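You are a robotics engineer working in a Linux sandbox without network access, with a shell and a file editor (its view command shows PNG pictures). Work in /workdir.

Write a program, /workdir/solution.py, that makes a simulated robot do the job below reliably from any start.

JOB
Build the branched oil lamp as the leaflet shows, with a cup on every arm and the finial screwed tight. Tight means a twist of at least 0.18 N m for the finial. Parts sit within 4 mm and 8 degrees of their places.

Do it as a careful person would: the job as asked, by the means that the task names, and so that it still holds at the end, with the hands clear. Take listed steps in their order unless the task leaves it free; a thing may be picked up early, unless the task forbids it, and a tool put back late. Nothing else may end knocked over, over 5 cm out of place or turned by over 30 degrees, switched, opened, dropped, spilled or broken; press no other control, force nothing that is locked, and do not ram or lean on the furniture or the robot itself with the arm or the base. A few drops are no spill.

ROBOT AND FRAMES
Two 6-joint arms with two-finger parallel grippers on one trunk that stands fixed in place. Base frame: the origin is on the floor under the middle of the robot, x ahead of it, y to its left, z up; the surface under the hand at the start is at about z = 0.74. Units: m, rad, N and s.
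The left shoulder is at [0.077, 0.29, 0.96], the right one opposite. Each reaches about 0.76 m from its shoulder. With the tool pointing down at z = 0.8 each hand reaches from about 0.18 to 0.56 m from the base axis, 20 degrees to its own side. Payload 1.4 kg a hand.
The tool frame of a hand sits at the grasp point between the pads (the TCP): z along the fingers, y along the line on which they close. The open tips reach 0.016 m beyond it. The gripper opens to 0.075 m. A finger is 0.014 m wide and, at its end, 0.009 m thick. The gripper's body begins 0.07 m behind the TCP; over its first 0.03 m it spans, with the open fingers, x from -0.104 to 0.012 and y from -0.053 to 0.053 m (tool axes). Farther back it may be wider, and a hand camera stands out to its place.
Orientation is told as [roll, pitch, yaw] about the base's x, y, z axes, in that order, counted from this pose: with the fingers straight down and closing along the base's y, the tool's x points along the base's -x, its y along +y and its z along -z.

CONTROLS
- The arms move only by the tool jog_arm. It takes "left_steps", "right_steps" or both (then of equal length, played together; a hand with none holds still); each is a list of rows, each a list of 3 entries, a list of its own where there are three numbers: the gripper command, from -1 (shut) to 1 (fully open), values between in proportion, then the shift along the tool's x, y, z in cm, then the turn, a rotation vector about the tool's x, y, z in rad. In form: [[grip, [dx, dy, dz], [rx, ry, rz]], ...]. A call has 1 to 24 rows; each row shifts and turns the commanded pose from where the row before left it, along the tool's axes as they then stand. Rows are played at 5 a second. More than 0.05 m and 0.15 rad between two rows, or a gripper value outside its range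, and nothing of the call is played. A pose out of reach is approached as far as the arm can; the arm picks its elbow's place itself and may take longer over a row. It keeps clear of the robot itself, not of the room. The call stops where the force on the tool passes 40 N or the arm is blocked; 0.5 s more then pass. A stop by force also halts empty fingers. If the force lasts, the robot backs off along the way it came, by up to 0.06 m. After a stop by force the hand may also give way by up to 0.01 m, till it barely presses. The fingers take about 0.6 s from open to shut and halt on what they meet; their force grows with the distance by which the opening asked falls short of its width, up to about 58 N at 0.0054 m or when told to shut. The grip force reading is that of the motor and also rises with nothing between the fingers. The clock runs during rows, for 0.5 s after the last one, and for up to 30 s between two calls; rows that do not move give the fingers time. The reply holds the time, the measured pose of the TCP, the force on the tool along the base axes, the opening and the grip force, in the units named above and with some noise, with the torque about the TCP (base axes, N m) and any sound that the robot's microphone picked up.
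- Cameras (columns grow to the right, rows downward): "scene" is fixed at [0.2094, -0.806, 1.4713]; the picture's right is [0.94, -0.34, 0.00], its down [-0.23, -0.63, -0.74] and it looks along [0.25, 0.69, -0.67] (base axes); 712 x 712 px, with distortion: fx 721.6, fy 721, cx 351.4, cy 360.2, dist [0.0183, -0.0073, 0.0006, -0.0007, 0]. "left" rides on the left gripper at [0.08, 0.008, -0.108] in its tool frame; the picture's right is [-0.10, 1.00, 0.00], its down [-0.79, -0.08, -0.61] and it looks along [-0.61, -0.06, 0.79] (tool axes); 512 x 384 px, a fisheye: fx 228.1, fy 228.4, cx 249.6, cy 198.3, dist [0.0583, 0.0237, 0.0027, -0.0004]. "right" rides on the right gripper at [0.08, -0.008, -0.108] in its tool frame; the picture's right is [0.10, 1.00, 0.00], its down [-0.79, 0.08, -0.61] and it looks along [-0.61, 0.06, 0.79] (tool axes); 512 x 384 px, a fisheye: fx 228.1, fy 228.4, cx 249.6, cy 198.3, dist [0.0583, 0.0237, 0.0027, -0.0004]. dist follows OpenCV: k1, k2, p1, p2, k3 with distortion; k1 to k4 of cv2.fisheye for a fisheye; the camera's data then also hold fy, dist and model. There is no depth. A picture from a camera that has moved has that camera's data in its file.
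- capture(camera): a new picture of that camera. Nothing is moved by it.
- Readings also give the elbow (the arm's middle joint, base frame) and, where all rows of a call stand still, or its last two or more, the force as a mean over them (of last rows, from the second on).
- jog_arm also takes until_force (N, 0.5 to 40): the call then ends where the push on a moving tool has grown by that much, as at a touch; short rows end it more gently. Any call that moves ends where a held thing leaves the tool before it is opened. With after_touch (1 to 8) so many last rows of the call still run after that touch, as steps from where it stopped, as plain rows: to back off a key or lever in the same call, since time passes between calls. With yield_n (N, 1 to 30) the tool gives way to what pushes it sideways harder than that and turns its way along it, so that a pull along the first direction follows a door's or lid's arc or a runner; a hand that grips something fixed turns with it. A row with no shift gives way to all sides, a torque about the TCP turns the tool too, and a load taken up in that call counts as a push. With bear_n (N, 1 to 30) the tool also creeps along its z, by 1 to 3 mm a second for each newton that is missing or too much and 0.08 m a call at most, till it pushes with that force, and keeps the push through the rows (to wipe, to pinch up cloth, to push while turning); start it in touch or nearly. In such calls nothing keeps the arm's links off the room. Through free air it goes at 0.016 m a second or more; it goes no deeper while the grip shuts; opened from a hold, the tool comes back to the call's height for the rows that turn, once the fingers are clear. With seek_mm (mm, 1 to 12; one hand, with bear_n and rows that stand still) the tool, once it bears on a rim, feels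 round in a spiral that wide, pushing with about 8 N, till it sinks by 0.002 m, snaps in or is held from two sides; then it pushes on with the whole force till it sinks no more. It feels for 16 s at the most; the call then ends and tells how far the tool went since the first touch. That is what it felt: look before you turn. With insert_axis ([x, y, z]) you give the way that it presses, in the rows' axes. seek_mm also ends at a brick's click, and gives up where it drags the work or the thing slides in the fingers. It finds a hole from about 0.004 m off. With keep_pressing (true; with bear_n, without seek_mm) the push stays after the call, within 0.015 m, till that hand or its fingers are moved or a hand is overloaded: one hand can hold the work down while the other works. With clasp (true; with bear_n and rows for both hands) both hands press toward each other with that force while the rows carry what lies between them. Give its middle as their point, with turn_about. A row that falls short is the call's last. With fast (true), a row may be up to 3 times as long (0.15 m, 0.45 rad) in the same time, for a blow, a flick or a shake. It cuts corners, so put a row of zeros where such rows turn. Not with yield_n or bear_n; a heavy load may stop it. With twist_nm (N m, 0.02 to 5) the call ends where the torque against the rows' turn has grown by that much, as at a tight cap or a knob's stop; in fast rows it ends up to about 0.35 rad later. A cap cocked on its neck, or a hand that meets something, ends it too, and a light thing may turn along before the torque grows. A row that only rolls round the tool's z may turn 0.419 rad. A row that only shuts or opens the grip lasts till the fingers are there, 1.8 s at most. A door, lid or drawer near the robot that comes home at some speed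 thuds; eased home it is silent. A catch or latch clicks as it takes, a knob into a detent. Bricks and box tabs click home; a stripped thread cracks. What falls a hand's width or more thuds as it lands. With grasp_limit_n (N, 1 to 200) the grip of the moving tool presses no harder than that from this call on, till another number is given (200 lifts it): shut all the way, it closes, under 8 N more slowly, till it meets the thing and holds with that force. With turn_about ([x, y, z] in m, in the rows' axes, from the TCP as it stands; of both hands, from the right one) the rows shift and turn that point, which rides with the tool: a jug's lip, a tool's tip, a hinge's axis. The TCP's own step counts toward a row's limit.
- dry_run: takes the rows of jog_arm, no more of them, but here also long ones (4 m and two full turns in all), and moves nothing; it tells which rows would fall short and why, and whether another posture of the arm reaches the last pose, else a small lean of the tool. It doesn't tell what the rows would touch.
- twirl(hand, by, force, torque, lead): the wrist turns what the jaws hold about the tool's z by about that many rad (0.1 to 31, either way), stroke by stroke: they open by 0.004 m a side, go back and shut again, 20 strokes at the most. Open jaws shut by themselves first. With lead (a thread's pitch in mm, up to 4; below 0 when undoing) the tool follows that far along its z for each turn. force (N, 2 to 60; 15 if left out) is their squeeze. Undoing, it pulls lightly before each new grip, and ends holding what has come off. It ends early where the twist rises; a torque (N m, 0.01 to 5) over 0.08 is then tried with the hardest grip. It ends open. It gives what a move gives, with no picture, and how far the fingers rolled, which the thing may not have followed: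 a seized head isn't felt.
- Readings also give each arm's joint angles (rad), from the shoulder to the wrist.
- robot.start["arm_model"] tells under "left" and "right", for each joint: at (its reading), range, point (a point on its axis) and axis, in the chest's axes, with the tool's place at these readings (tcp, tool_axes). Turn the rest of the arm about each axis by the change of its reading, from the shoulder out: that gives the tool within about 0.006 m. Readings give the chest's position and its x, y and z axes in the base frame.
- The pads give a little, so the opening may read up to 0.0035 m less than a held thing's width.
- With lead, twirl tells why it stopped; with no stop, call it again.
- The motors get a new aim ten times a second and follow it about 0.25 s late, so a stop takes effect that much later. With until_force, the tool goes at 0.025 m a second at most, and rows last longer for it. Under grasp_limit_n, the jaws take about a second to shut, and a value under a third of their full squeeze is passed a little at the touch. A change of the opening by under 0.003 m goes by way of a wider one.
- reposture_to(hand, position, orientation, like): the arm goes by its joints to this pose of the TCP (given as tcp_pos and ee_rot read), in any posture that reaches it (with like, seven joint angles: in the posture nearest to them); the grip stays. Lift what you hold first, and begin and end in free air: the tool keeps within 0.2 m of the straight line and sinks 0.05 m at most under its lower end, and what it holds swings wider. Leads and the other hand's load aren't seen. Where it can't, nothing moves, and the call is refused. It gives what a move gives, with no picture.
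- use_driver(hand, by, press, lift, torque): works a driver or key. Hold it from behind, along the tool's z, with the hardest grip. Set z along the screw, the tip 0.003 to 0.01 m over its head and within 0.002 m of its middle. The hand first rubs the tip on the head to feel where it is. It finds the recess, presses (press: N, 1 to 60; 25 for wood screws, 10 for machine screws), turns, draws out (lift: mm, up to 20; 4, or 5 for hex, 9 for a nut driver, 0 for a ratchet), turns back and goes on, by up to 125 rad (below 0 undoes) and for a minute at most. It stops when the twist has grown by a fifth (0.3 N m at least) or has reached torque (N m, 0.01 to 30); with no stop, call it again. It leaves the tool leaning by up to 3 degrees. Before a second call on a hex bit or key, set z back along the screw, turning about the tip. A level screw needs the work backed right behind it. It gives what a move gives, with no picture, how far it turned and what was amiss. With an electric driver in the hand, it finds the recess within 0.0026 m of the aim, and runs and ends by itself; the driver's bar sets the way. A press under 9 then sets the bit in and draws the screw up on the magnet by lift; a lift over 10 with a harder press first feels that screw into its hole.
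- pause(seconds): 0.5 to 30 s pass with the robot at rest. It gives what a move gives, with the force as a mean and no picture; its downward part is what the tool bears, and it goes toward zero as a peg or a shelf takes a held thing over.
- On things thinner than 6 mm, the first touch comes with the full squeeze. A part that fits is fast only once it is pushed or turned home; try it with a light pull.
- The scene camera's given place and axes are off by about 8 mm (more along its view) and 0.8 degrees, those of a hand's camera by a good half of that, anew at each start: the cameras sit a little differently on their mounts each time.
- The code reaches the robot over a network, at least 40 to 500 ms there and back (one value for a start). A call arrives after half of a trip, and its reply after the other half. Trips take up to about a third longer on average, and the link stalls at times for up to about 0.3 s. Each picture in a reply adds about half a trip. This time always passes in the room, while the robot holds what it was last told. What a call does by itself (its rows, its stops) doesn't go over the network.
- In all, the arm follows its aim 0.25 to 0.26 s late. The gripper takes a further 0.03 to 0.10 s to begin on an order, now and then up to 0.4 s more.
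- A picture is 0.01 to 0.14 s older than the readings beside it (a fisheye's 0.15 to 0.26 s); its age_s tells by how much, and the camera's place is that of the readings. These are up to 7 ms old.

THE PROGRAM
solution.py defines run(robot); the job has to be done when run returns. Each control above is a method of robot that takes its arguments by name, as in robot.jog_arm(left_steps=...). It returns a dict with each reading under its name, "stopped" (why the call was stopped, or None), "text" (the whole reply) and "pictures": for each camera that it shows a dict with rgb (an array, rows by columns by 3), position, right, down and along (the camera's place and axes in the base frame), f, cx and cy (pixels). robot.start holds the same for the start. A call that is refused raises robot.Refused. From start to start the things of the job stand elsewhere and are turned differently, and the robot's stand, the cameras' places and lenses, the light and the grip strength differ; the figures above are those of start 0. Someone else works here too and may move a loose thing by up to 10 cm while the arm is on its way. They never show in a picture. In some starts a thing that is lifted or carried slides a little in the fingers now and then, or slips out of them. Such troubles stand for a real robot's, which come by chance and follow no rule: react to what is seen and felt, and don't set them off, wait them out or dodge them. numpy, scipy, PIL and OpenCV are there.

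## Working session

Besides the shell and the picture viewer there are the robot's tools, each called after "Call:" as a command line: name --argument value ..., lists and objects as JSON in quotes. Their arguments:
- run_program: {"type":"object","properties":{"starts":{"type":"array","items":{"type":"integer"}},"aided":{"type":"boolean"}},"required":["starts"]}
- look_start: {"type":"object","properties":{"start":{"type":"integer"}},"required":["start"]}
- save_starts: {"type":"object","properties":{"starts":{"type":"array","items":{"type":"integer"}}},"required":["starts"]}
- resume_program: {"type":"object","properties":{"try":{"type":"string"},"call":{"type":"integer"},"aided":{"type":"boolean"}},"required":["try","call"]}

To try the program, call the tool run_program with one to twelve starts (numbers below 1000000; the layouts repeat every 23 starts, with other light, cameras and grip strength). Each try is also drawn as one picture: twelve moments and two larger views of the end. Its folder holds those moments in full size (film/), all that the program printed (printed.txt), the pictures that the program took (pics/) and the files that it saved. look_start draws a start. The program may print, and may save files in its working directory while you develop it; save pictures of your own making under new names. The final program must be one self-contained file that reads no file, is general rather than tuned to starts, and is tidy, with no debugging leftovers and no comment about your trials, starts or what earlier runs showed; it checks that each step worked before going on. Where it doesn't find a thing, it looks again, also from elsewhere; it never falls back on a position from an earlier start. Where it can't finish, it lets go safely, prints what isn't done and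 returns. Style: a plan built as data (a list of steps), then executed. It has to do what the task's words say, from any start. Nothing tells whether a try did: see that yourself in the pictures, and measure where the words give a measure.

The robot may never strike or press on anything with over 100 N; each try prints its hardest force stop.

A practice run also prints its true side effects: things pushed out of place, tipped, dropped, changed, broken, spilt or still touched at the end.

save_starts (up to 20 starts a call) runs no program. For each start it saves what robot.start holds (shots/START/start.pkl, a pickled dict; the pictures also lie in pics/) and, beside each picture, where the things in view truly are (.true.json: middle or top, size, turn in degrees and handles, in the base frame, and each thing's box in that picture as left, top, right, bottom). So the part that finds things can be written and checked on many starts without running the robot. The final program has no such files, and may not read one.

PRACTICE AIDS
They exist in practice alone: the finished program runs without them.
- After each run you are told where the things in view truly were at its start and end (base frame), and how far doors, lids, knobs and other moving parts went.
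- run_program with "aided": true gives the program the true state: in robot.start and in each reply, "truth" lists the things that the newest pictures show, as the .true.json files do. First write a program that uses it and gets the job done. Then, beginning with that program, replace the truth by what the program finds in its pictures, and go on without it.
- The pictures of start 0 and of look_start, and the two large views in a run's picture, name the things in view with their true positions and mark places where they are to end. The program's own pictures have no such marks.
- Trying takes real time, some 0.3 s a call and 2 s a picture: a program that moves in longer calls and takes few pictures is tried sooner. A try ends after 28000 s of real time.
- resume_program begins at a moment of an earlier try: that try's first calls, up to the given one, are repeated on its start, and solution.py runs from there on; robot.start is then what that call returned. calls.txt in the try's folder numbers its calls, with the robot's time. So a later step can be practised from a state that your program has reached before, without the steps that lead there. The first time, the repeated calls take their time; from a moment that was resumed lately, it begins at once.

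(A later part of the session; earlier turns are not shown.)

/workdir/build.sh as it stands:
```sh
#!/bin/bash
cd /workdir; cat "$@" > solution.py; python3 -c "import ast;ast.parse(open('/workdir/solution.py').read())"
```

```bash
cd /workdir; ls; cat mk.sh; wc -l src/*.py exp/dbg.py
```

```text
build.sh
ck.py
crops.py
dev.py
dim.py
ds
exp
lg.py
mk.sh
mkds.py
mock.py
mont.py
ov.py
pics
replay.py
runs
s10.py
s11.py
s12.py
s13.py
s14.py
s15.py
s7.py
s8.py
s9.py
sdbg.py
shots
solution.py
src
src_ctx4
start0
study1.py
study2.py
study3.py
study4.py
study5.py
study6.py
t1.py
t10.py
t11.py
t12.py
t2.py
t3.py
t4.py
t5.py
t6.py
t7.py
t8.py
t9.py
tdet.py
v
#!/bin/bash
cd /workdir; f=""; for m in ${MODS:-head kin cam table shape fit body hand parts find eyes grasp bench plan skills job}; do f="$f src/$m.py"; done; ./build.sh $f "$@"
   178 src/bench.py
    79 src/body.py
   166 src/cam.py
    91 src/eyes.py
   309 src/find.py
   120 src/fit.py
    96 src/grasp.py
   191 src/hand.py
    11 src/head.py
   109 src/job.py
   146 src/kin.py
    56 src/parts.py
   293 src/plan.py
   166 src/shape.py
   191 src/skills.py
   219 src/table.py
    92 exp/dbg.py
  2513 total
```

```bash
cd /workdir; cat src/head.py src/kin.py src/cam.py
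```

```text
from functools import cached_property

import numpy as np
import cv2
from numpy.lib.stride_tricks import sliding_window_view
from scipy import fft, ndimage, sparse
from scipy.optimize import least_squares
from scipy.sparse.csgraph import dijkstra
from scipy.sparse.linalg import spsolve
from scipy.spatial import ConvexHull, cKDTree
from scipy.spatial.transform import Rotation


# ---------------------------------------------------------------- poses

EX, EY, EZ = np.eye(3)
DOWN = np.diag([-1.0, 1.0, -1.0])        # tool axes with the fingers straight down
TABLE = 0.74


def unit(v):
    v = np.asarray(v, float)
    return v / np.linalg.norm(v, axis=-1, keepdims=True)


def wrap(a):
    return (a + np.pi) % (2 * np.pi) - np.pi


def rot(v):
    """Rotation matrix of a rotation vector."""
    return cv2.Rodrigues(np.asarray(v, float).reshape(3, 1))[0]


def rotvec(R):
    return Rotation.from_matrix(R).as_rotvec()


def spin(axis, angle):
    """Rotation(s) about the x, y or z axis (0, 1, 2); angle may be an array."""
    angle = np.asarray(angle, float)
    c, s = np.cos(angle), np.sin(angle)
    R = np.zeros(angle.shape + (3, 3))
    i, j = (axis + 1) % 3, (axis + 2) % 3
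    R[..., axis, axis] = 1
    R[..., i, i] = R[..., j, j] = c
    R[..., j, i], R[..., i, j] = s, -s
    return R


def swing(a, b):
    """The least rotation that takes the direction a to b."""
    axis = np.cross(a, b)
    if np.linalg.norm(axis) < 1e-6:
        axis = np.cross(a, np.eye(3)[np.abs(a).argmin()])
    return rot(unit(axis) * np.arccos(np.clip(unit(a) @ unit(b), -1, 1)))


def pose(R=None, p=(0, 0, 0)):
    R = np.eye(3) if R is None else np.asarray(R, float)
    p = np.asarray(p, float)
    T = np.zeros(np.broadcast_shapes(R.shape[:-2], p.shape[:-1]) + (4, 4))
    T[..., :3, :3], T[..., :3, 3], T[..., 3, 3] = R, p, 1
    return T


def shift(x=0.0, y=0.0, z=0.0):
    return pose(p=(x, y, z))


def inv(T):
    Rt = np.swapaxes(T[..., :3, :3], -1, -2)
    return pose(Rt, -(Rt @ T[..., :3, 3:])[..., 0])


def apply(T, points):
    return np.asarray(points, float) @ np.swapaxes(T[..., :3, :3], -1, -2) + (
        T[:3, 3] if T.ndim == 2 else T[..., None, :3, 3])


def moved(T, d):
    """The pose T shifted by d along the base axes."""
    T = T.copy()
    T[..., :3, 3] += d
    return T


def twist(x):
    """Pose from six numbers: a shift and a rotation vector."""
    return pose(rot(x[3:6]), x[:3])


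def untwist(T):
    return np.r_[T[:3, 3], rotvec(T[:3, :3])]


def gap(A, B):
    """Distance and angle between two poses."""
    d = untwist(inv(A) @ B)
    return np.linalg.norm(d[:3]), np.linalg.norm(d[3:])


def between(A, B, s):
    return A @ twist(s * untwist(inv(A) @ B))


# ---------------------------------------------------------------- kinematics

SIDES = ('left', 'right')
SIGN = {'left': 1.0, 'right': -1.0}
Q_LOW = np.array([-2.583, -1.535, 0.035, -1.535, 0.035, -2.059])
Q_HIGH = np.array([3.019, 2.059, 3.054, 1.535, 3.106, 2.059])
UPPER_ARM, FOREARM, WRIST_DROP = 0.264, np.array([0.245, 0.0, 0.06]), 0.074
WRIST_IN_TOOL = np.array([-0.044, 0.0, -0.1663])


def shoulder(side):
    return np.array([0.06, 0.3 * SIGN[side], 0.96])


def link_frames(side, q):
    """Poses of the six links (the last one is the tool) for joint angles q (..., 6)."""
    q, s = np.asarray(q, float), SIGN[side]
    f1 = pose(spin(2, -s * q[..., 0]), shoulder(side))
    f2 = f1 @ pose(spin(1, q[..., 1]), (0.02, 0, 0))
    f3 = f2 @ pose(spin(1, q[..., 2] - np.pi / 2), (0, 0, UPPER_ARM))
    f4 = f3 @ pose(spin(1, q[..., 3] - np.pi / 2), FOREARM)
    f5 = f4 @ pose(spin(0, s * (q[..., 4] - np.pi / 2)), (0, 0, -WRIST_DROP))
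    f6 = f5 @ pose(spin(2, s * q[..., 5]) @ DOWN) @ pose(p=-WRIST_IN_TOOL)
    return f1, f2, f3, f4, f5, f6


def forward(side, q):
    return link_frames(side, q)[5]


def inverse(side, T):
    """Joint angles for tool poses T (..., 4, 4), and how far (rad) they keep from the joints' ends."""
    s, R = SIGN[side], T[..., :3, :3]
    w = T[..., :3, 3] + R @ WRIST_IN_TOOL - shoulder(side)
    azimuth = np.arctan2(w[..., 1], w[..., 0])
    M = spin(2, -azimuth) @ R @ DOWN
    pitch = np.arctan2(M[..., 0, 2], M[..., 2, 2])
    sway = -np.arcsin(np.clip(M[..., 1, 2], -1, 1))
    roll = np.arctan2(M[..., 1, 0], M[..., 1, 1])
    u = np.hypot(w[..., 0], w[..., 1]) - 0.02 + WRIST_DROP * np.sin(pitch)
    v = w[..., 2] + WRIST_DROP * np.cos(pitch)
    a, b = UPPER_ARM, np.linalg.norm(FOREARM)
    cosine = (u * u + v * v - a * a - b * b) / (2 * a * b)
    bend = np.arccos(np.clip(cosine, -1, 1))
    lean = np.arctan2(u, v) - np.arctan2(b * np.sin(bend), a + b * np.cos(bend))
    elbow = bend + np.arctan2(FOREARM[2], FOREARM[0])
    q = np.stack([-s * azimuth, lean, elbow, wrap(pitch - lean - elbow + np.pi),
                  np.pi / 2 + s * sway, s * roll], -1)
    room = np.minimum(q - Q_LOW, Q_HIGH - q).min(-1)
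    room = np.minimum(room, np.where(cosine < 1, bend - 0.3, -0.3 - (cosine - 1)))
    return q, room


# ---------------------------------------------------------------- cameras

class Lens:
    """Projection between camera coordinates and pixels, for both lens models."""

    def __init__(self, picture):
        self.f = np.array([picture['f'], picture.get('fy', picture['f'])], float)
        self.c = np.array([picture['cx'], picture['cy']], float)
        self.k = np.array(picture.get('dist', np.zeros(5)), float)
        self.fisheye = picture.get('model') == 'fisheye'
        self.height, self.width = picture['rgb'].shape[:2]
        self._grid = None

    def project(self, X):
        x, y, z = X[..., 0], X[..., 1], X[..., 2]
        k = self.k
        if self.fisheye:
            r = np.sqrt(x * x + y * y) + 1e-12
            t = np.minimum(np.arctan2(r, z), 1.6)
            t2 = t * t
            s = t * (1 + t2 * (k[0] + t2 * (k[1] + t2 * (k[2] + t2 * k[3])))) / r
            u, v = x * s, y * s
        else:
            z = np.maximum(z, 1e-3)
            x, y = np.clip(x / z, -1.5, 1.5), np.clip(y / z, -1.5, 1.5)
            r2 = x * x + y * y
            s = 1 + r2 * (k[0] + r2 * (k[1] + r2 * k[4]))
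            u = x * s + 2 * k[2] * x * y + k[3] * (r2 + 2 * x * x)
            v = y * s + 2 * k[3] * x * y + k[2] * (r2 + 2 * y * y)
        return np.stack([u * self.f[0] + self.c[0], v * self.f[1] + self.c[1]], -1)

    def rays(self, uv):
        d = (np.asarray(uv, float) - self.c) / self.f
        k = self.k
        if self.fisheye:
            r = np.linalg.norm(d, axis=-1) + 1e-12
            t = r.copy()
            for _ in range(8):
                t2 = t * t
                t -= (t * (1 + t2 * (k[0] + t2 * (k[1] + t2 * (k[2] + t2 * k[3])))) - r) / (
                    1 + t2 * (3 * k[0] + t2 * (5 * k[1] + t2 * (7 * k[2] + t2 * 9 * k[3]))))
            return np.concatenate([d * (np.sin(t) / r)[..., None], np.cos(t)[..., None]], -1)
        X = np.concatenate([d, np.ones(d.shape[:-1] + (1,))], -1)
        for _ in range(5):
            X[..., :2] += d - (self.project(X) - self.c) / self.f
        return unit(X)

    @property
    def grid(self):
        """The ray of every pixel."""
        if self._grid is None:
            self._grid = self.rays(np.stack(np.meshgrid(np.arange(self.width), np.arange(self.height)), -1))
        return self._grid


def stated_pose(picture):
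    u, _, vt = np.linalg.svd(np.c_[picture['right'], picture['down'], picture['along']])
    return pose(u @ vt, picture['position'])


def pixel_rates(lens, X):
    """How the pixels of camera-frame points X move as the points do: (N, 2, 3)."""
    base = lens.project(X)
    return base, np.stack([(lens.project(X + 1e-6 * e) - base) * 1e6 for e in np.eye(3)], -1)


def point_rates(X):
    """How points X move under a small twist of their frame: (N, 3, 6)."""
    J = np.zeros((len(X), 3, 6))
    J[:, :, :3] = np.eye(3)
    J[:, :, 3:] = np.cross(np.eye(3)[None], X[:, None, :]).transpose(0, 2, 1)
    return J


def spread(millimetres, degrees, at=np.eye(4)):
    """Information matrix of a pose that is known to so many mm and degrees, in the frame in which it is given."""
    sigma = np.r_[np.broadcast_to(millimetres, 3) * 1e-3, np.radians(np.broadcast_to(degrees, 3))]
    root = np.kron(np.eye(2), at[:3, :3])
    root[:3, 3:] = np.cross(at[:3, 3], at[:3, :3].T).T
    return root.T @ (root / sigma[:, None] ** 2)


def loosened(information, millimetres, degrees):
    return np.linalg.inv(np.linalg.inv(information) + np.linalg.inv(spread(millimetres, degrees)))


class Guess:
    """An uncertain pose."""

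    def __init__(self, at, information):
        self.at, self.information = at, information


class View:
    """A picture with its camera's pose and what its colours show."""

    def __init__(self, picture, lens, camera, side):
        self.lens, self.at, self.side = lens, camera, side
        self.information = spread(15, 3)
        self.rgb = np.asarray(picture['rgb'])
        self.hidden = np.zeros(self.rgb.shape[:2], bool)
        self.tint = None
        self.marks = None

    @cached_property
    def clear(self):
        """One where the picture shows the room, away from its border and the gripper."""
        lit = cv2.morphologyEx((self.rgb.max(-1) > 12).astype(np.uint8), cv2.MORPH_CLOSE, np.ones((9, 9), np.uint8))
        return cv2.erode(lit * ~self.hidden, np.ones((5, 5), np.uint8), borderValue=0).astype(np.float32)

    @cached_property
    def shades(self):
        """Red, green and blue from zero to one, and how much like brass each pixel is."""
        rgb = cv2.GaussianBlur(self.rgb.astype(np.float32), (0, 0), 0.5) / 255
        return np.dstack([rgb, self.brass])

    @cached_property
    def brass(self):
        red, yellow = self.ratios(0.5)
        return np.clip(yellow / 0.7, 0, 1)

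    @cached_property
    def evidence(self):
        """From one where the picture shows brass to minus one where it shows something else; zero where it is blind."""
        yellow, green = self.ratios(0.5)[1], self.rgb[..., 1].copy()
        ground = cv2.morphologyEx(cv2.medianBlur(yellow, 5), cv2.MORPH_CLOSE, np.ones((9, 9)))
        ground = np.clip(cv2.morphologyEx(ground, cv2.MORPH_OPEN, np.ones((25, 25))), 0, 0.34)
        brass = np.clip((yellow - ground * np.clip((215.0 - green) / 30, 0, 1) - 0.1) / 0.25, 0, 1)
        glare = np.clip((green / (cv2.medianBlur(green, 31) + 1.0) - 1.2) / 0.2, 0, 1) * (yellow > -0.1)
        glare = np.maximum(glare, self.rgb[..., 0] > 252) * cv2.dilate(brass, np.ones((7, 7)))
        return ((2 * np.maximum(brass, 0.8 * glare) - 1) * self.clear).astype(np.float32)

    def ratios(self, blur=0.0):
        """Log of red over green and of green over blue, counted from the table's colour."""
        rgb = self.rgb.astype(np.float32)
        light = np.log((cv2.GaussianBlur(rgb, (0, 0), blur) if blur else rgb) + 4)
        red, yellow = light[..., 0] - light[..., 1], light[..., 1] - light[..., 2]
        if self.tint is None:
            reddish = (red > 0.35) & (yellow < 0.3) & (rgb[..., 0] > 50)
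            enough = reddish.sum() > 2000
            self.tint = (np.median(red[reddish]), np.median(yellow[reddish])) if enough else (0.5, 0.13)
        return red - self.tint[0], yellow - self.tint[1]

    def table(self):
        red, yellow = self.ratios(0.8)
        return (np.abs(red) < 0.15) & (np.abs(yellow) < 0.09) & (self.rgb[..., 0] > 45) & ~self.hidden

    def pixels(self, points):
        return self.lens.project(apply(inv(self.at), points))

    def sample(self, image, points, outside=0):
        """The image's values where the points lie in the picture."""
        uv = self.pixels(points).reshape(-1, 2)
        return sample(image, uv, outside).reshape(np.shape(points)[:-1] + image.shape[2:])


def sample(image, uv, outside=0):
    """Bilinear samples of an image at any number of pixels (N, 2)."""
    n = len(uv)
    padded = np.zeros((-(-max(n, 1) // 1024) * 1024, 2), np.float32)
    padded[:n] = uv
    out = cv2.remap(image, padded.reshape(-1, 1024, 2), None, cv2.INTER_LINEAR,
                    borderMode=cv2.BORDER_CONSTANT, borderValue=outside)
    return out.reshape((-1,) + image.shape[2:])[:n]
```

```bash
cd /workdir; cat src/table.py src/shape.py
```

```text
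# ---------------------------------------------------------------- the table's mottling as a map

class TableMap:
    """A mosaic of the table top, by which a picture tells where its camera truly is."""
    CORNER, CELL, SHAPE, TILE = np.array([0.12, -0.88]), 0.001, (720, 1600), 8

    def __init__(self, views):
        self.total, self.weight, self.texture = np.zeros((3,) + self.SHAPE, np.float32)
        for view in views:
            self.add(view)

    def points(self, cells):
        cells = np.asarray(cells, float)
        return np.concatenate([self.CORNER + cells * self.CELL, np.full(cells.shape[:-1] + (1,), TABLE)], -1)

    def flatten(self, view, camera):
        """The picture laid on the table: the window it covers, its texture, and the worth of each cell."""
        t = self.TILE
        rows, cols = np.meshgrid(*(np.arange(n // t) * t + (t - 1) / 2 for n in self.SHAPE), indexing='ij')
        X = apply(inv(camera), self.points(np.stack([rows, cols], -1)))
        uv = view.lens.project(X).astype(np.float32)
        grain = (X * X).sum(-1) / max(camera[2, 3] - TABLE, 0.01) / view.lens.f[0]
        bare = cv2.erode(view.table().astype(np.uint8), np.ones((5, 5), np.uint8))
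        i, j = np.nonzero(cv2.remap(bare, uv, None, cv2.INTER_NEAREST) * (grain < 0.0035))
        if len(i) < 20:
            return None
        box = np.s_[max(i.min() - 2, 0):i.max() + 3, max(j.min() - 2, 0):j.max() + 3]
        window = tuple(slice(b.start * t, b.start * t + n * t) for b, n in zip(box, grain[box].shape))
        uv = cv2.resize(uv[box], None, fx=t, fy=t, interpolation=cv2.INTER_LINEAR)
        grain = cv2.resize(grain[box].astype(np.float32), None, fx=t, fy=t)
        shade = cv2.GaussianBlur(np.log(view.rgb[..., 1:].sum(-1, dtype=np.float32) + 8), (0, 0), 0.6)
        shade = cv2.remap(shade, uv, None, cv2.INTER_LINEAR)
        seen = cv2.remap(bare, uv, None, cv2.INTER_NEAREST) * (grain < 0.0035).astype(np.uint8)
        seen = cv2.erode(seen, np.ones((5, 5), np.uint8)).astype(np.float32)
        fine, coarse = (cv2.GaussianBlur(shade * seen, (0, 0), s) / (cv2.GaussianBlur(seen, (0, 0), s) + 1e-4)
                        for s in (1.3, 5.0))
        return window, np.clip(fine - coarse, -0.08, 0.08) * seen, seen / (grain * 1000 + 1) ** 4

    def add(self, view):
        flat = self.flatten(view, view.at)
        if flat:
            window, texture, worth = flat
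            self.total[window] += texture * worth
            self.weight[window] += worth
            self.texture[window] = self.total[window] / (self.weight[window] + 1e-9)

    def match(self, view, camera, half, reach, step, likeness=0.5, most=260):
        """Patches of the mosaic found again in the picture: their cells and their pixels."""
        flat = self.flatten(view, camera)
        if not flat:
            return np.zeros((0, 2), int), np.zeros((0, 2))
        window, texture, worth = flat
        known, corner, rim = self.texture[window], np.array([w.start for w in window]), half + reach
        shared = cv2.blur(((worth > 0) & (self.weight[window] > 0)).astype(np.float32), (2 * half + 1,) * 2)
        first = -corner % step
        cells = np.argwhere(shared[first[0]::step, first[1]::step] > 0.55) * step + first
        cells = cells[::1 + len(cells) // most]
        if not len(cells):
            return cells, np.zeros((0, 2))
        side, span = 2 * half + 1, 2 * reach + 1
        size, n = (fft.next_fast_len(2 * rim + 1, True),) * 2, np.arange(len(cells))
        energy = cv2.boxFilter(texture * texture, -1, (side, side), normalize=False, borderType=cv2.BORDER_CONSTANT)
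        patch, area, energy = (sliding_window_view(np.pad(image, r), (2 * r + 1,) * 2)[cells[:, 0], cells[:, 1]]
                               for image, r in ((known, half), (texture, rim), (energy, reach)))
        c = fft.irfft2(fft.rfft2(area, size) * np.conj(fft.rfft2(patch, size)), size)[:, :span, :span]
        c /= np.sqrt(np.maximum(energy, 1e-3) * (patch * patch).sum((1, 2), keepdims=True) + 1e-9)
        peak = np.stack(np.unravel_index(c.reshape(len(c), -1).argmax(1), (span, span)), -1)
        a, b = np.clip(peak, 1, span - 2).T
        top = c[n, a, b]
        fraction = [(lo - hi) / (2 * (lo + hi) - 4 * top - 1e-9)
                    for lo, hi in ((c[n, a - 1, b], c[n, a + 1, b]), (c[n, a, b - 1], c[n, a, b + 1]))]
        good = (top > likeness) & (peak[:, 0] == a) & (peak[:, 1] == b)
        found = self.points((cells + corner + peak - reach + np.transpose(fraction))[good])
        return cells[good] + corner, view.lens.project(apply(inv(camera), found))

    def locate(self, view, wide=False):
        """Corrects the view's camera pose by the mosaic; tells whether that worked."""
        stages = ((24, 48, 32, 6.0), (20, 12, 24, 1.5)) if wide else ((18, 9, 20, 1.5),)
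        camera = view.at
        for half, reach, step, slack in stages + ((14, 3, 16, 0.4),):
            cells, uv = self.match(view, camera, half, reach, step)
            if len(cells) < 10:
                return False
            for scale in (4 * slack, 2 * slack, slack, slack, slack):
                X = apply(inv(camera), self.points(cells))
                at, rates = pixel_rates(view.lens, X)
                J, miss = -rates @ point_rates(X), at - uv
                weight = 1 / (1 + (miss ** 2).sum(1) / scale ** 2) ** 2 / 0.5 ** 2
                H = np.einsum('n,nia,nib->ab', weight, J, J) + view.information
                pull = np.einsum('n,nia,ni->a', weight, J, miss) + view.information @ untwist(inv(view.at) @ camera)
                camera = camera @ twist(-np.linalg.solve(H, pull))
        good = np.linalg.norm(miss, axis=1) < 0.8
        if good.sum() < max(10, 0.4 * len(good)):
            return False
        view.at, view.information, view.marks = camera, loosened(H, 0.15, 0.03), (cells[good], uv[good])
        return True

    def adjust(self, views):
        """Bundle adjustment of the views' cameras and of the table's patches that they share."""
        matches = [self.match(v, v.at, 14, 4, 24, likeness=0.6, most=10000) for v in views]
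        owner = np.concatenate([np.full(len(cells), k) for k, (cells, _) in enumerate(matches)])
        uv = np.vstack([m[1] for m in matches])
        cells, patch = np.unique(np.vstack([m[0] for m in matches]), axis=0, return_inverse=True)
        patch, points, n = patch.ravel(), self.points(cells), len(views)
        cameras = np.array([v.at for v in views])
        columns = np.c_[owner[:, None] * 6 + np.arange(6), 6 * n + patch[:, None] * 2 + np.arange(2)]
        for scale in (1.0, 1.0, 0.5, 0.3, 0.3, 0.3):
            back = inv(cameras)[owner]
            X = np.einsum('nij,nj->ni', back[:, :3, :3], points[patch]) + back[:, :3, 3]
            at, rates = pixel_rates(views[0].lens, X)
            weight = 1 / np.sqrt(1 + ((at - uv) ** 2).sum(1) / scale ** 2)
            J = np.concatenate([-rates @ point_rates(X), (rates @ back[:, :3, :3])[..., :2]], -1)
            J = sparse.csr_matrix(((J * weight[:, None, None]).ravel(),
                                   (np.repeat(np.arange(2 * len(X)), 8), np.repeat(columns, 2, 0).ravel())),
                                  shape=(2 * len(X), 6 * n + 2 * len(points)))
            step = -spsolve((J.T @ J + 30 * sparse.eye(J.shape[1])).tocsc(), J.T @ ((at - uv) * weight[:, None]).ravel())
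            cameras = cameras @ np.array([twist(x) for x in step[:6 * n].reshape(n, 6)])
            points[:, :2] += step[6 * n:].reshape(-1, 2)
        for view, camera in zip(views, cameras):
            view.at = camera


# ---------------------------------------------------------------- where the hand truly is

MOUNT = {'left': twist(np.array([0.0801, 0.0078, -0.1075, -0.4972, -0.5468, 1.6012])),
         'right': twist(np.array([0.0799, -0.0082, -0.1078, -0.5345, -0.4838, 1.4146]))}
LINK_MASSES = ((1, 1.2, (0, 0, 0.13)), (2, 1.0, (0.12, 0, 0.05)), (3, 0.45, (0.04, 0, -0.06)),
               (4, 0.4, (0, 0, -0.03)), (5, 0.7, (-0.044, 0, -0.09)))


def gravity_torques(side, q):
    frames, s = link_frames(side, q), SIGN[side]
    axes = [-s * frames[0][..., :3, 2]] + [f[..., :3, 1] for f in frames[1:4]] + [s * frames[4][..., :3, 0]]
    torque = np.zeros(np.shape(q))
    for link, mass, centre in LINK_MASSES:
        at = frames[link][..., :3, :3] @ np.array(centre, float) + frames[link][..., :3, 3]
        for j in range(1, min(link, 4) + 1):
            arm = at - frames[j][..., :3, 3]
            torque[..., j] += 9.81 * mass * (arm[..., 0] * axes[j][..., 1] - arm[..., 1] * axes[j][..., 0])
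    return torque


class Linkage:
    """The true pose of a hand and its camera, from the motors' readings.

    Its numbers: the joints' offsets, the lean of the arm's base, the camera's seat, and each joint's
    sag and play under weight."""
    DEG, MM = np.radians(1), 0.001
    USUAL = np.r_[np.zeros(18), np.array([0, .04, .02, .2, .03, 0, 0, 0, 0, .2, .13, 0]) * DEG]
    DOUBT = np.r_[np.array([.5, .7, .7, 3, 1.5, 1.5]) * DEG, [3 * MM] * 3, np.array([.7, 1.2, .3]) * DEG,
                  [4 * MM] * 3, [.6 * DEG] * 3,
                  np.array([.001, .03, .05, .08, .06, .001, .001, .001, .001, .1, .07, .001]) * DEG]

    def __init__(self, side):
        self.side, self.numbers, self.sightings = side, self.USUAL.copy(), []

    def base(self, x):
        return shift(*shoulder(self.side)) @ twist(x[6:12]) @ shift(*-shoulder(self.side))

    def bend(self, q, x, torque=None):
        torque = gravity_torques(self.side, q) if torque is None else torque
        return x[:6] + x[18:24] * torque + x[24:] * np.tanh(torque / 0.15)

    def frames(self, q):
        base = self.base(self.numbers)
        return [base @ f for f in link_frames(self.side, q + self.bend(q, self.numbers))]

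    def tool(self, q):
        return self.frames(q)[5]

    def joints(self, tool):
        """The readings at which the hand truly stands at this pose, and their room."""
        x = self.numbers
        q, room = inverse(self.side, inv(self.base(x)) @ tool)
        return q - self.bend(q, x), room

    @property
    def mount(self):
        return MOUNT[self.side] @ twist(self.numbers[12:18])

    def misfit(self, x, cameras, q, torque):
        """How the cameras of the sightings differ from the model's, in units of its usual error."""
        model = self.base(x) @ forward(self.side, q + self.bend(q, x, torque)) @ MOUNT[self.side] @ twist(x[12:18])
        turn = Rotation.from_matrix(cameras[:, :3, :3] @ np.swapaxes(model[:, :3, :3], 1, 2)).as_rotvec()
        return np.c_[(cameras[:, :3, 3] - model[:, :3, 3]) / 0.0005, turn / 0.0015].ravel()

    def record(self):
        q = np.array([v.q for v in self.sightings])
        return np.array([v.at for v in self.sightings]), q, gravity_torques(self.side, q)

    def believable(self):
        """Drops the sightings that the model is far from explaining, and gives the rest."""
        if self.sightings:
            worst = np.abs(self.misfit(self.numbers, *self.record())).reshape(-1, 6).max(1)
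            self.sightings = [view for view, miss in zip(self.sightings, worst) if miss < 15]
        return self.sightings


def calibrate(linkages):
    """Fits the linkages to their sightings, and shifts, turns and scales the sightings to suit."""
    records, middle = [k.record() for k in linkages], np.array([0.45, 0, TABLE])

    def regauged(cameras, g):
        out = cameras.copy()
        out[:, :3, 3] = (out[:, :3, 3] - middle) * (1 + 0.03 * g[3])
        return pose(spin(2, 0.05 * g[2]), middle + [0.03 * g[0], 0.03 * g[1], 0]) @ out

    def misfit(y):
        return np.concatenate([k.misfit(k.USUAL + x * k.DOUBT, regauged(r[0], y), *r[1:])
                               for k, r, x in zip(linkages, records, y[4:].reshape(len(linkages), -1))] + [y])

    y = least_squares(misfit, np.zeros(4 + len(linkages) * len(Linkage.USUAL)),
                      loss='soft_l1', f_scale=2.0, max_nfev=25).x
    for k, r, x in zip(linkages, records, y[4:].reshape(len(linkages), -1)):
        k.numbers = k.USUAL + x * k.DOUBT
        for view, camera in zip(k.sightings, regauged(r[0], y)):
            view.at = camera


# ---------------------------------------------------------------- shapes

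def pieces(length, size):
    return max(int(np.ceil(length / size - 1e-6)), 1)


def steps(length, size):
    """The middles of equal pieces of a length, as fractions of it."""
    n = pieces(length, size)
    return (np.arange(n) + 0.5) / n


def scattered(points, n):
    """Some of the points, as far from one another as can be."""
    chosen, distance = [0], np.full(len(points), np.inf)
    while len(chosen) < min(n, len(points)):
        distance = np.minimum(distance, np.linalg.norm(points - points[chosen[-1]], axis=1))
        chosen.append(distance.argmax())
    return points[chosen]


class Shape:
    """A rigid form: convex solids, points on its skin, and samples of its edges.

    An edge sample is a point, the edge's direction, and the normals of the two faces that meet there."""
    FACES, berth = 14, 0.0

    def __init__(self, solids=(), skin=(), edges=()):
        self.solids = np.reshape(solids, (-1, self.FACES, 4))
        self.skin, self.edges = np.reshape(skin, (-1, 3)), np.reshape(edges, (-1, 4, 3))
        self.sharp = (self.edges[:, 2] * self.edges[:, 3]).sum(1) < 0.5
        self.middle = (self.skin.min(0) + self.skin.max(0)) / 2 if len(self.skin) else np.zeros(3)
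        self.radius = np.linalg.norm(self.skin - self.middle, axis=1).max(initial=0.0)

    def __add__(self, other):
        return Shape(np.vstack([self.solids, other.solids]), np.vstack([self.skin, other.skin]),
                     np.vstack([self.edges, other.edges]))

    def placed(self, T):
        edges = self.edges @ T[:3, :3].T
        edges[:, 0] += T[:3, 3]
        return Shape(self.solids @ inv(T), apply(T, self.skin), edges)

    def depth(self, points):
        """About how far the points lie outside (below zero: inside)."""
        return (points @ self.solids[:, :, :3].reshape(-1, 3).T + self.solids[:, :, 3].ravel()).reshape(
            points.shape[:-1] + self.solids.shape[:2]).max(-1).min(-1)

    def hides(self, points, eye, margin=0.0):
        """Which points the shape hides from the eye."""
        normals, level = self.solids[:, :, :3], self.solids[:, :, 3] - margin
        a = (points @ normals.reshape(-1, 3).T).reshape((len(points),) + level.shape) + level
        b = normals @ eye + level
        t = a / (a - b + 1e-12)
        enter, leave = np.where(a > 0, t, 0).max(-1), np.where(b > 0, t, 1).min(-1)
        return ((enter < leave) & ~((a > 0) & (b > 0)).any(-1)).any(-1)

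    @cached_property
    def probes(self):
        """Points just inside the skin, and points a little way outside it."""
        cloud = self.middle + np.random.default_rng(0).uniform(-1, 1, (30000, 3)) * (np.ptp(self.skin, axis=0) / 2 + 0.008)
        depth = self.depth(cloud)
        return [scattered(cloud[(depth > a) & (depth < b)], 64) for a, b in ((-0.003, -0.0015), (0.0045, 0.007))]

    @cached_property
    def rests(self):
        """The directions, in its own axes, that point down when the shape lies on a flat ground."""
        planes, centre = ConvexHull(self.skin).equations, self.skin.mean(0)
        height = -(planes[:, :3] @ centre + planes[:, 3])
        under = centre + height[:, None] * planes[:, :3]
        order = np.argsort(height)
        normals = planes[order[(under[order] @ planes[:, :3].T + planes[:, 3]).max(1) < 0.0003], :3]
        return normals[~np.triu(normals @ normals.T > 0.95, 1).any(0)]

    def tidied(self):
        """The shape without the edges and skin that lie inside it."""
        outward = self.edges[:, 0] + 0.0003 * unit(self.edges[:, 2] + self.edges[:, 3])
        return Shape(self.solids, self.skin[self.depth(self.skin) > -0.001], self.edges[self.depth(outward) > 0])


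def hull_planes(corners):
    planes = ConvexHull(corners).equations
    planes = planes[np.unique(planes.round(5) + 0.0, axis=0, return_index=True)[1]]
    return planes[np.arange(Shape.FACES) % len(planes)]


def edge_samples(a, b, first, second):
    s = steps(np.linalg.norm(b - a), 0.002)[:, None]
    return np.stack(np.broadcast_arrays(a + s * (b - a), unit(b - a), first, second), 1)


def convex(corners, grain=0.004):
    """The convex solid that these corners span."""
    hull, skin, edges = ConvexHull(corners), [], []
    for face, (corner_ids, neighbours) in enumerate(zip(hull.simplices, hull.neighbors)):
        triangle, normal = hull.points[corner_ids], hull.equations[face, :3]
        n = pieces(np.linalg.norm(triangle - np.roll(triangle, 1, 0), axis=1).max(), grain)
        skin.append(np.array([(i, j, n - i - j) for i in range(n + 1) for j in range(n + 1 - i)]) @ triangle / n)
        for k, other in enumerate(neighbours):
            if other > face and normal @ hull.equations[other, :3] < 0.999:
                edges.append(edge_samples(triangle[k - 1], triangle[k - 2], normal, hull.equations[other, :3]))
    skin = np.vstack([hull.points[hull.vertices]] + skin)
    keep = np.unique(np.round(skin / grain), axis=0, return_index=True)[1]
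    return Shape(hull_planes(corners), skin[keep], np.vstack(edges))


def box(x, y, z, grain=0.004):
    """A box from its spans in mm; a single number is a width about zero."""
    spans = [(-s / 2, s / 2) if np.isscalar(s) else s for s in (x, y, z)]
    return convex(np.stack(np.meshgrid(*spans), -1).reshape(-1, 3) / 1000, grain)


def prism_edges(corners, low, high):
    """The edges of an upright prism over a polygon (mm, anticlockwise)."""
    bottom, top = (np.c_[corners, np.full(len(corners), z)] / 1000 for z in (low, high))
    walls, edges = unit(np.cross(np.roll(top, -1, 0) - top, EZ)), []
    for k in range(len(corners)):
        edges += [edge_samples(top[k - 1], top[k], EZ, walls[k - 1]),
                  edge_samples(bottom[k - 1], bottom[k], -EZ, walls[k - 1])]
        if np.cross(walls[k - 1], walls[k])[2] > 0:
            edges.append(edge_samples(bottom[k], top[k], walls[k - 1], walls[k]))
    return np.vstack(edges)


def square_hole(x, side, z):
    """The mouth of a square hole in a top face (mm)."""
    corners = (np.array([(-1, -1, 0), (1, -1, 0), (1, 1, 0), (-1, 1, 0)]) * side / 2 + (x, 0, z)) / 1000
    return Shape(edges=[e for a, b in zip(corners, np.roll(corners, -1, 0))
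                        for e in edge_samples(a, b, EZ, unit(np.cross(EZ, b - a)))])


def turned(profile, grain=0.004):
    """A solid of revolution about z from its profile: (radius, height) in mm, from below round to the top."""
    profile = np.array(profile, float) / 1000
    slope = unit(np.diff(profile, axis=0))
    normal = np.c_[slope[:, 1], -slope[:, 0]]
    n = 4 * max(pieces(2 * np.pi * profile[:, 0].max(), 0.012), 6)
    angles, half = np.arange(n) * 2 * np.pi / n, np.pi / n

    def ring(rz, angles):
        return np.c_[rz[0] * np.cos(angles), rz[0] * np.sin(angles), np.full(len(angles), rz[1])]

    solids, skin, edges = [], [], []
    for k, (a, b) in enumerate(zip(profile[:-1], profile[1:])):
        if k and slope[k - 1] @ normal[k] > 0:
            edges.append(np.stack([ring(a, angles), ring((1, 0), angles + np.pi / 2),
                                   ring(normal[k - 1], angles), ring(normal[k], angles)], 1))
        if slope[k, 1] > 0.05:
            for s in steps(np.linalg.norm(b - a), 0.002):
                edges.append(np.stack([ring(a + s * (b - a), angles), ring(slope[k], angles),
                                       ring(normal[k], angles - half), ring(normal[k], angles + half)], 1))
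            if b[1] > profile[:k + 1, 1].max():
                solids.append(hull_planes(np.vstack([ring(p, np.arange(12) * np.pi / 6) for p in (a, b)])))
        for s in np.linspace(0, 1, pieces(np.linalg.norm(b - a), grain), endpoint=False):
            at = a + s * (b - a)
            skin.append(ring(at, 2 * np.pi * steps(2 * np.pi * at[0], grain)))
    return Shape(solids, np.vstack(skin + [(0, 0, profile[-1, 1])]), np.vstack(edges))


def tube(a, b, radius):
    """A round bar in the xz plane between two points (x, z), in mm."""
    along = np.subtract(b, a)
    bar = turned([(radius, 0), (radius, np.hypot(*along))])
    return bar.placed(pose(spin(1, np.arctan2(*along)), (a[0] / 1000, 0, a[1] / 1000)))
```

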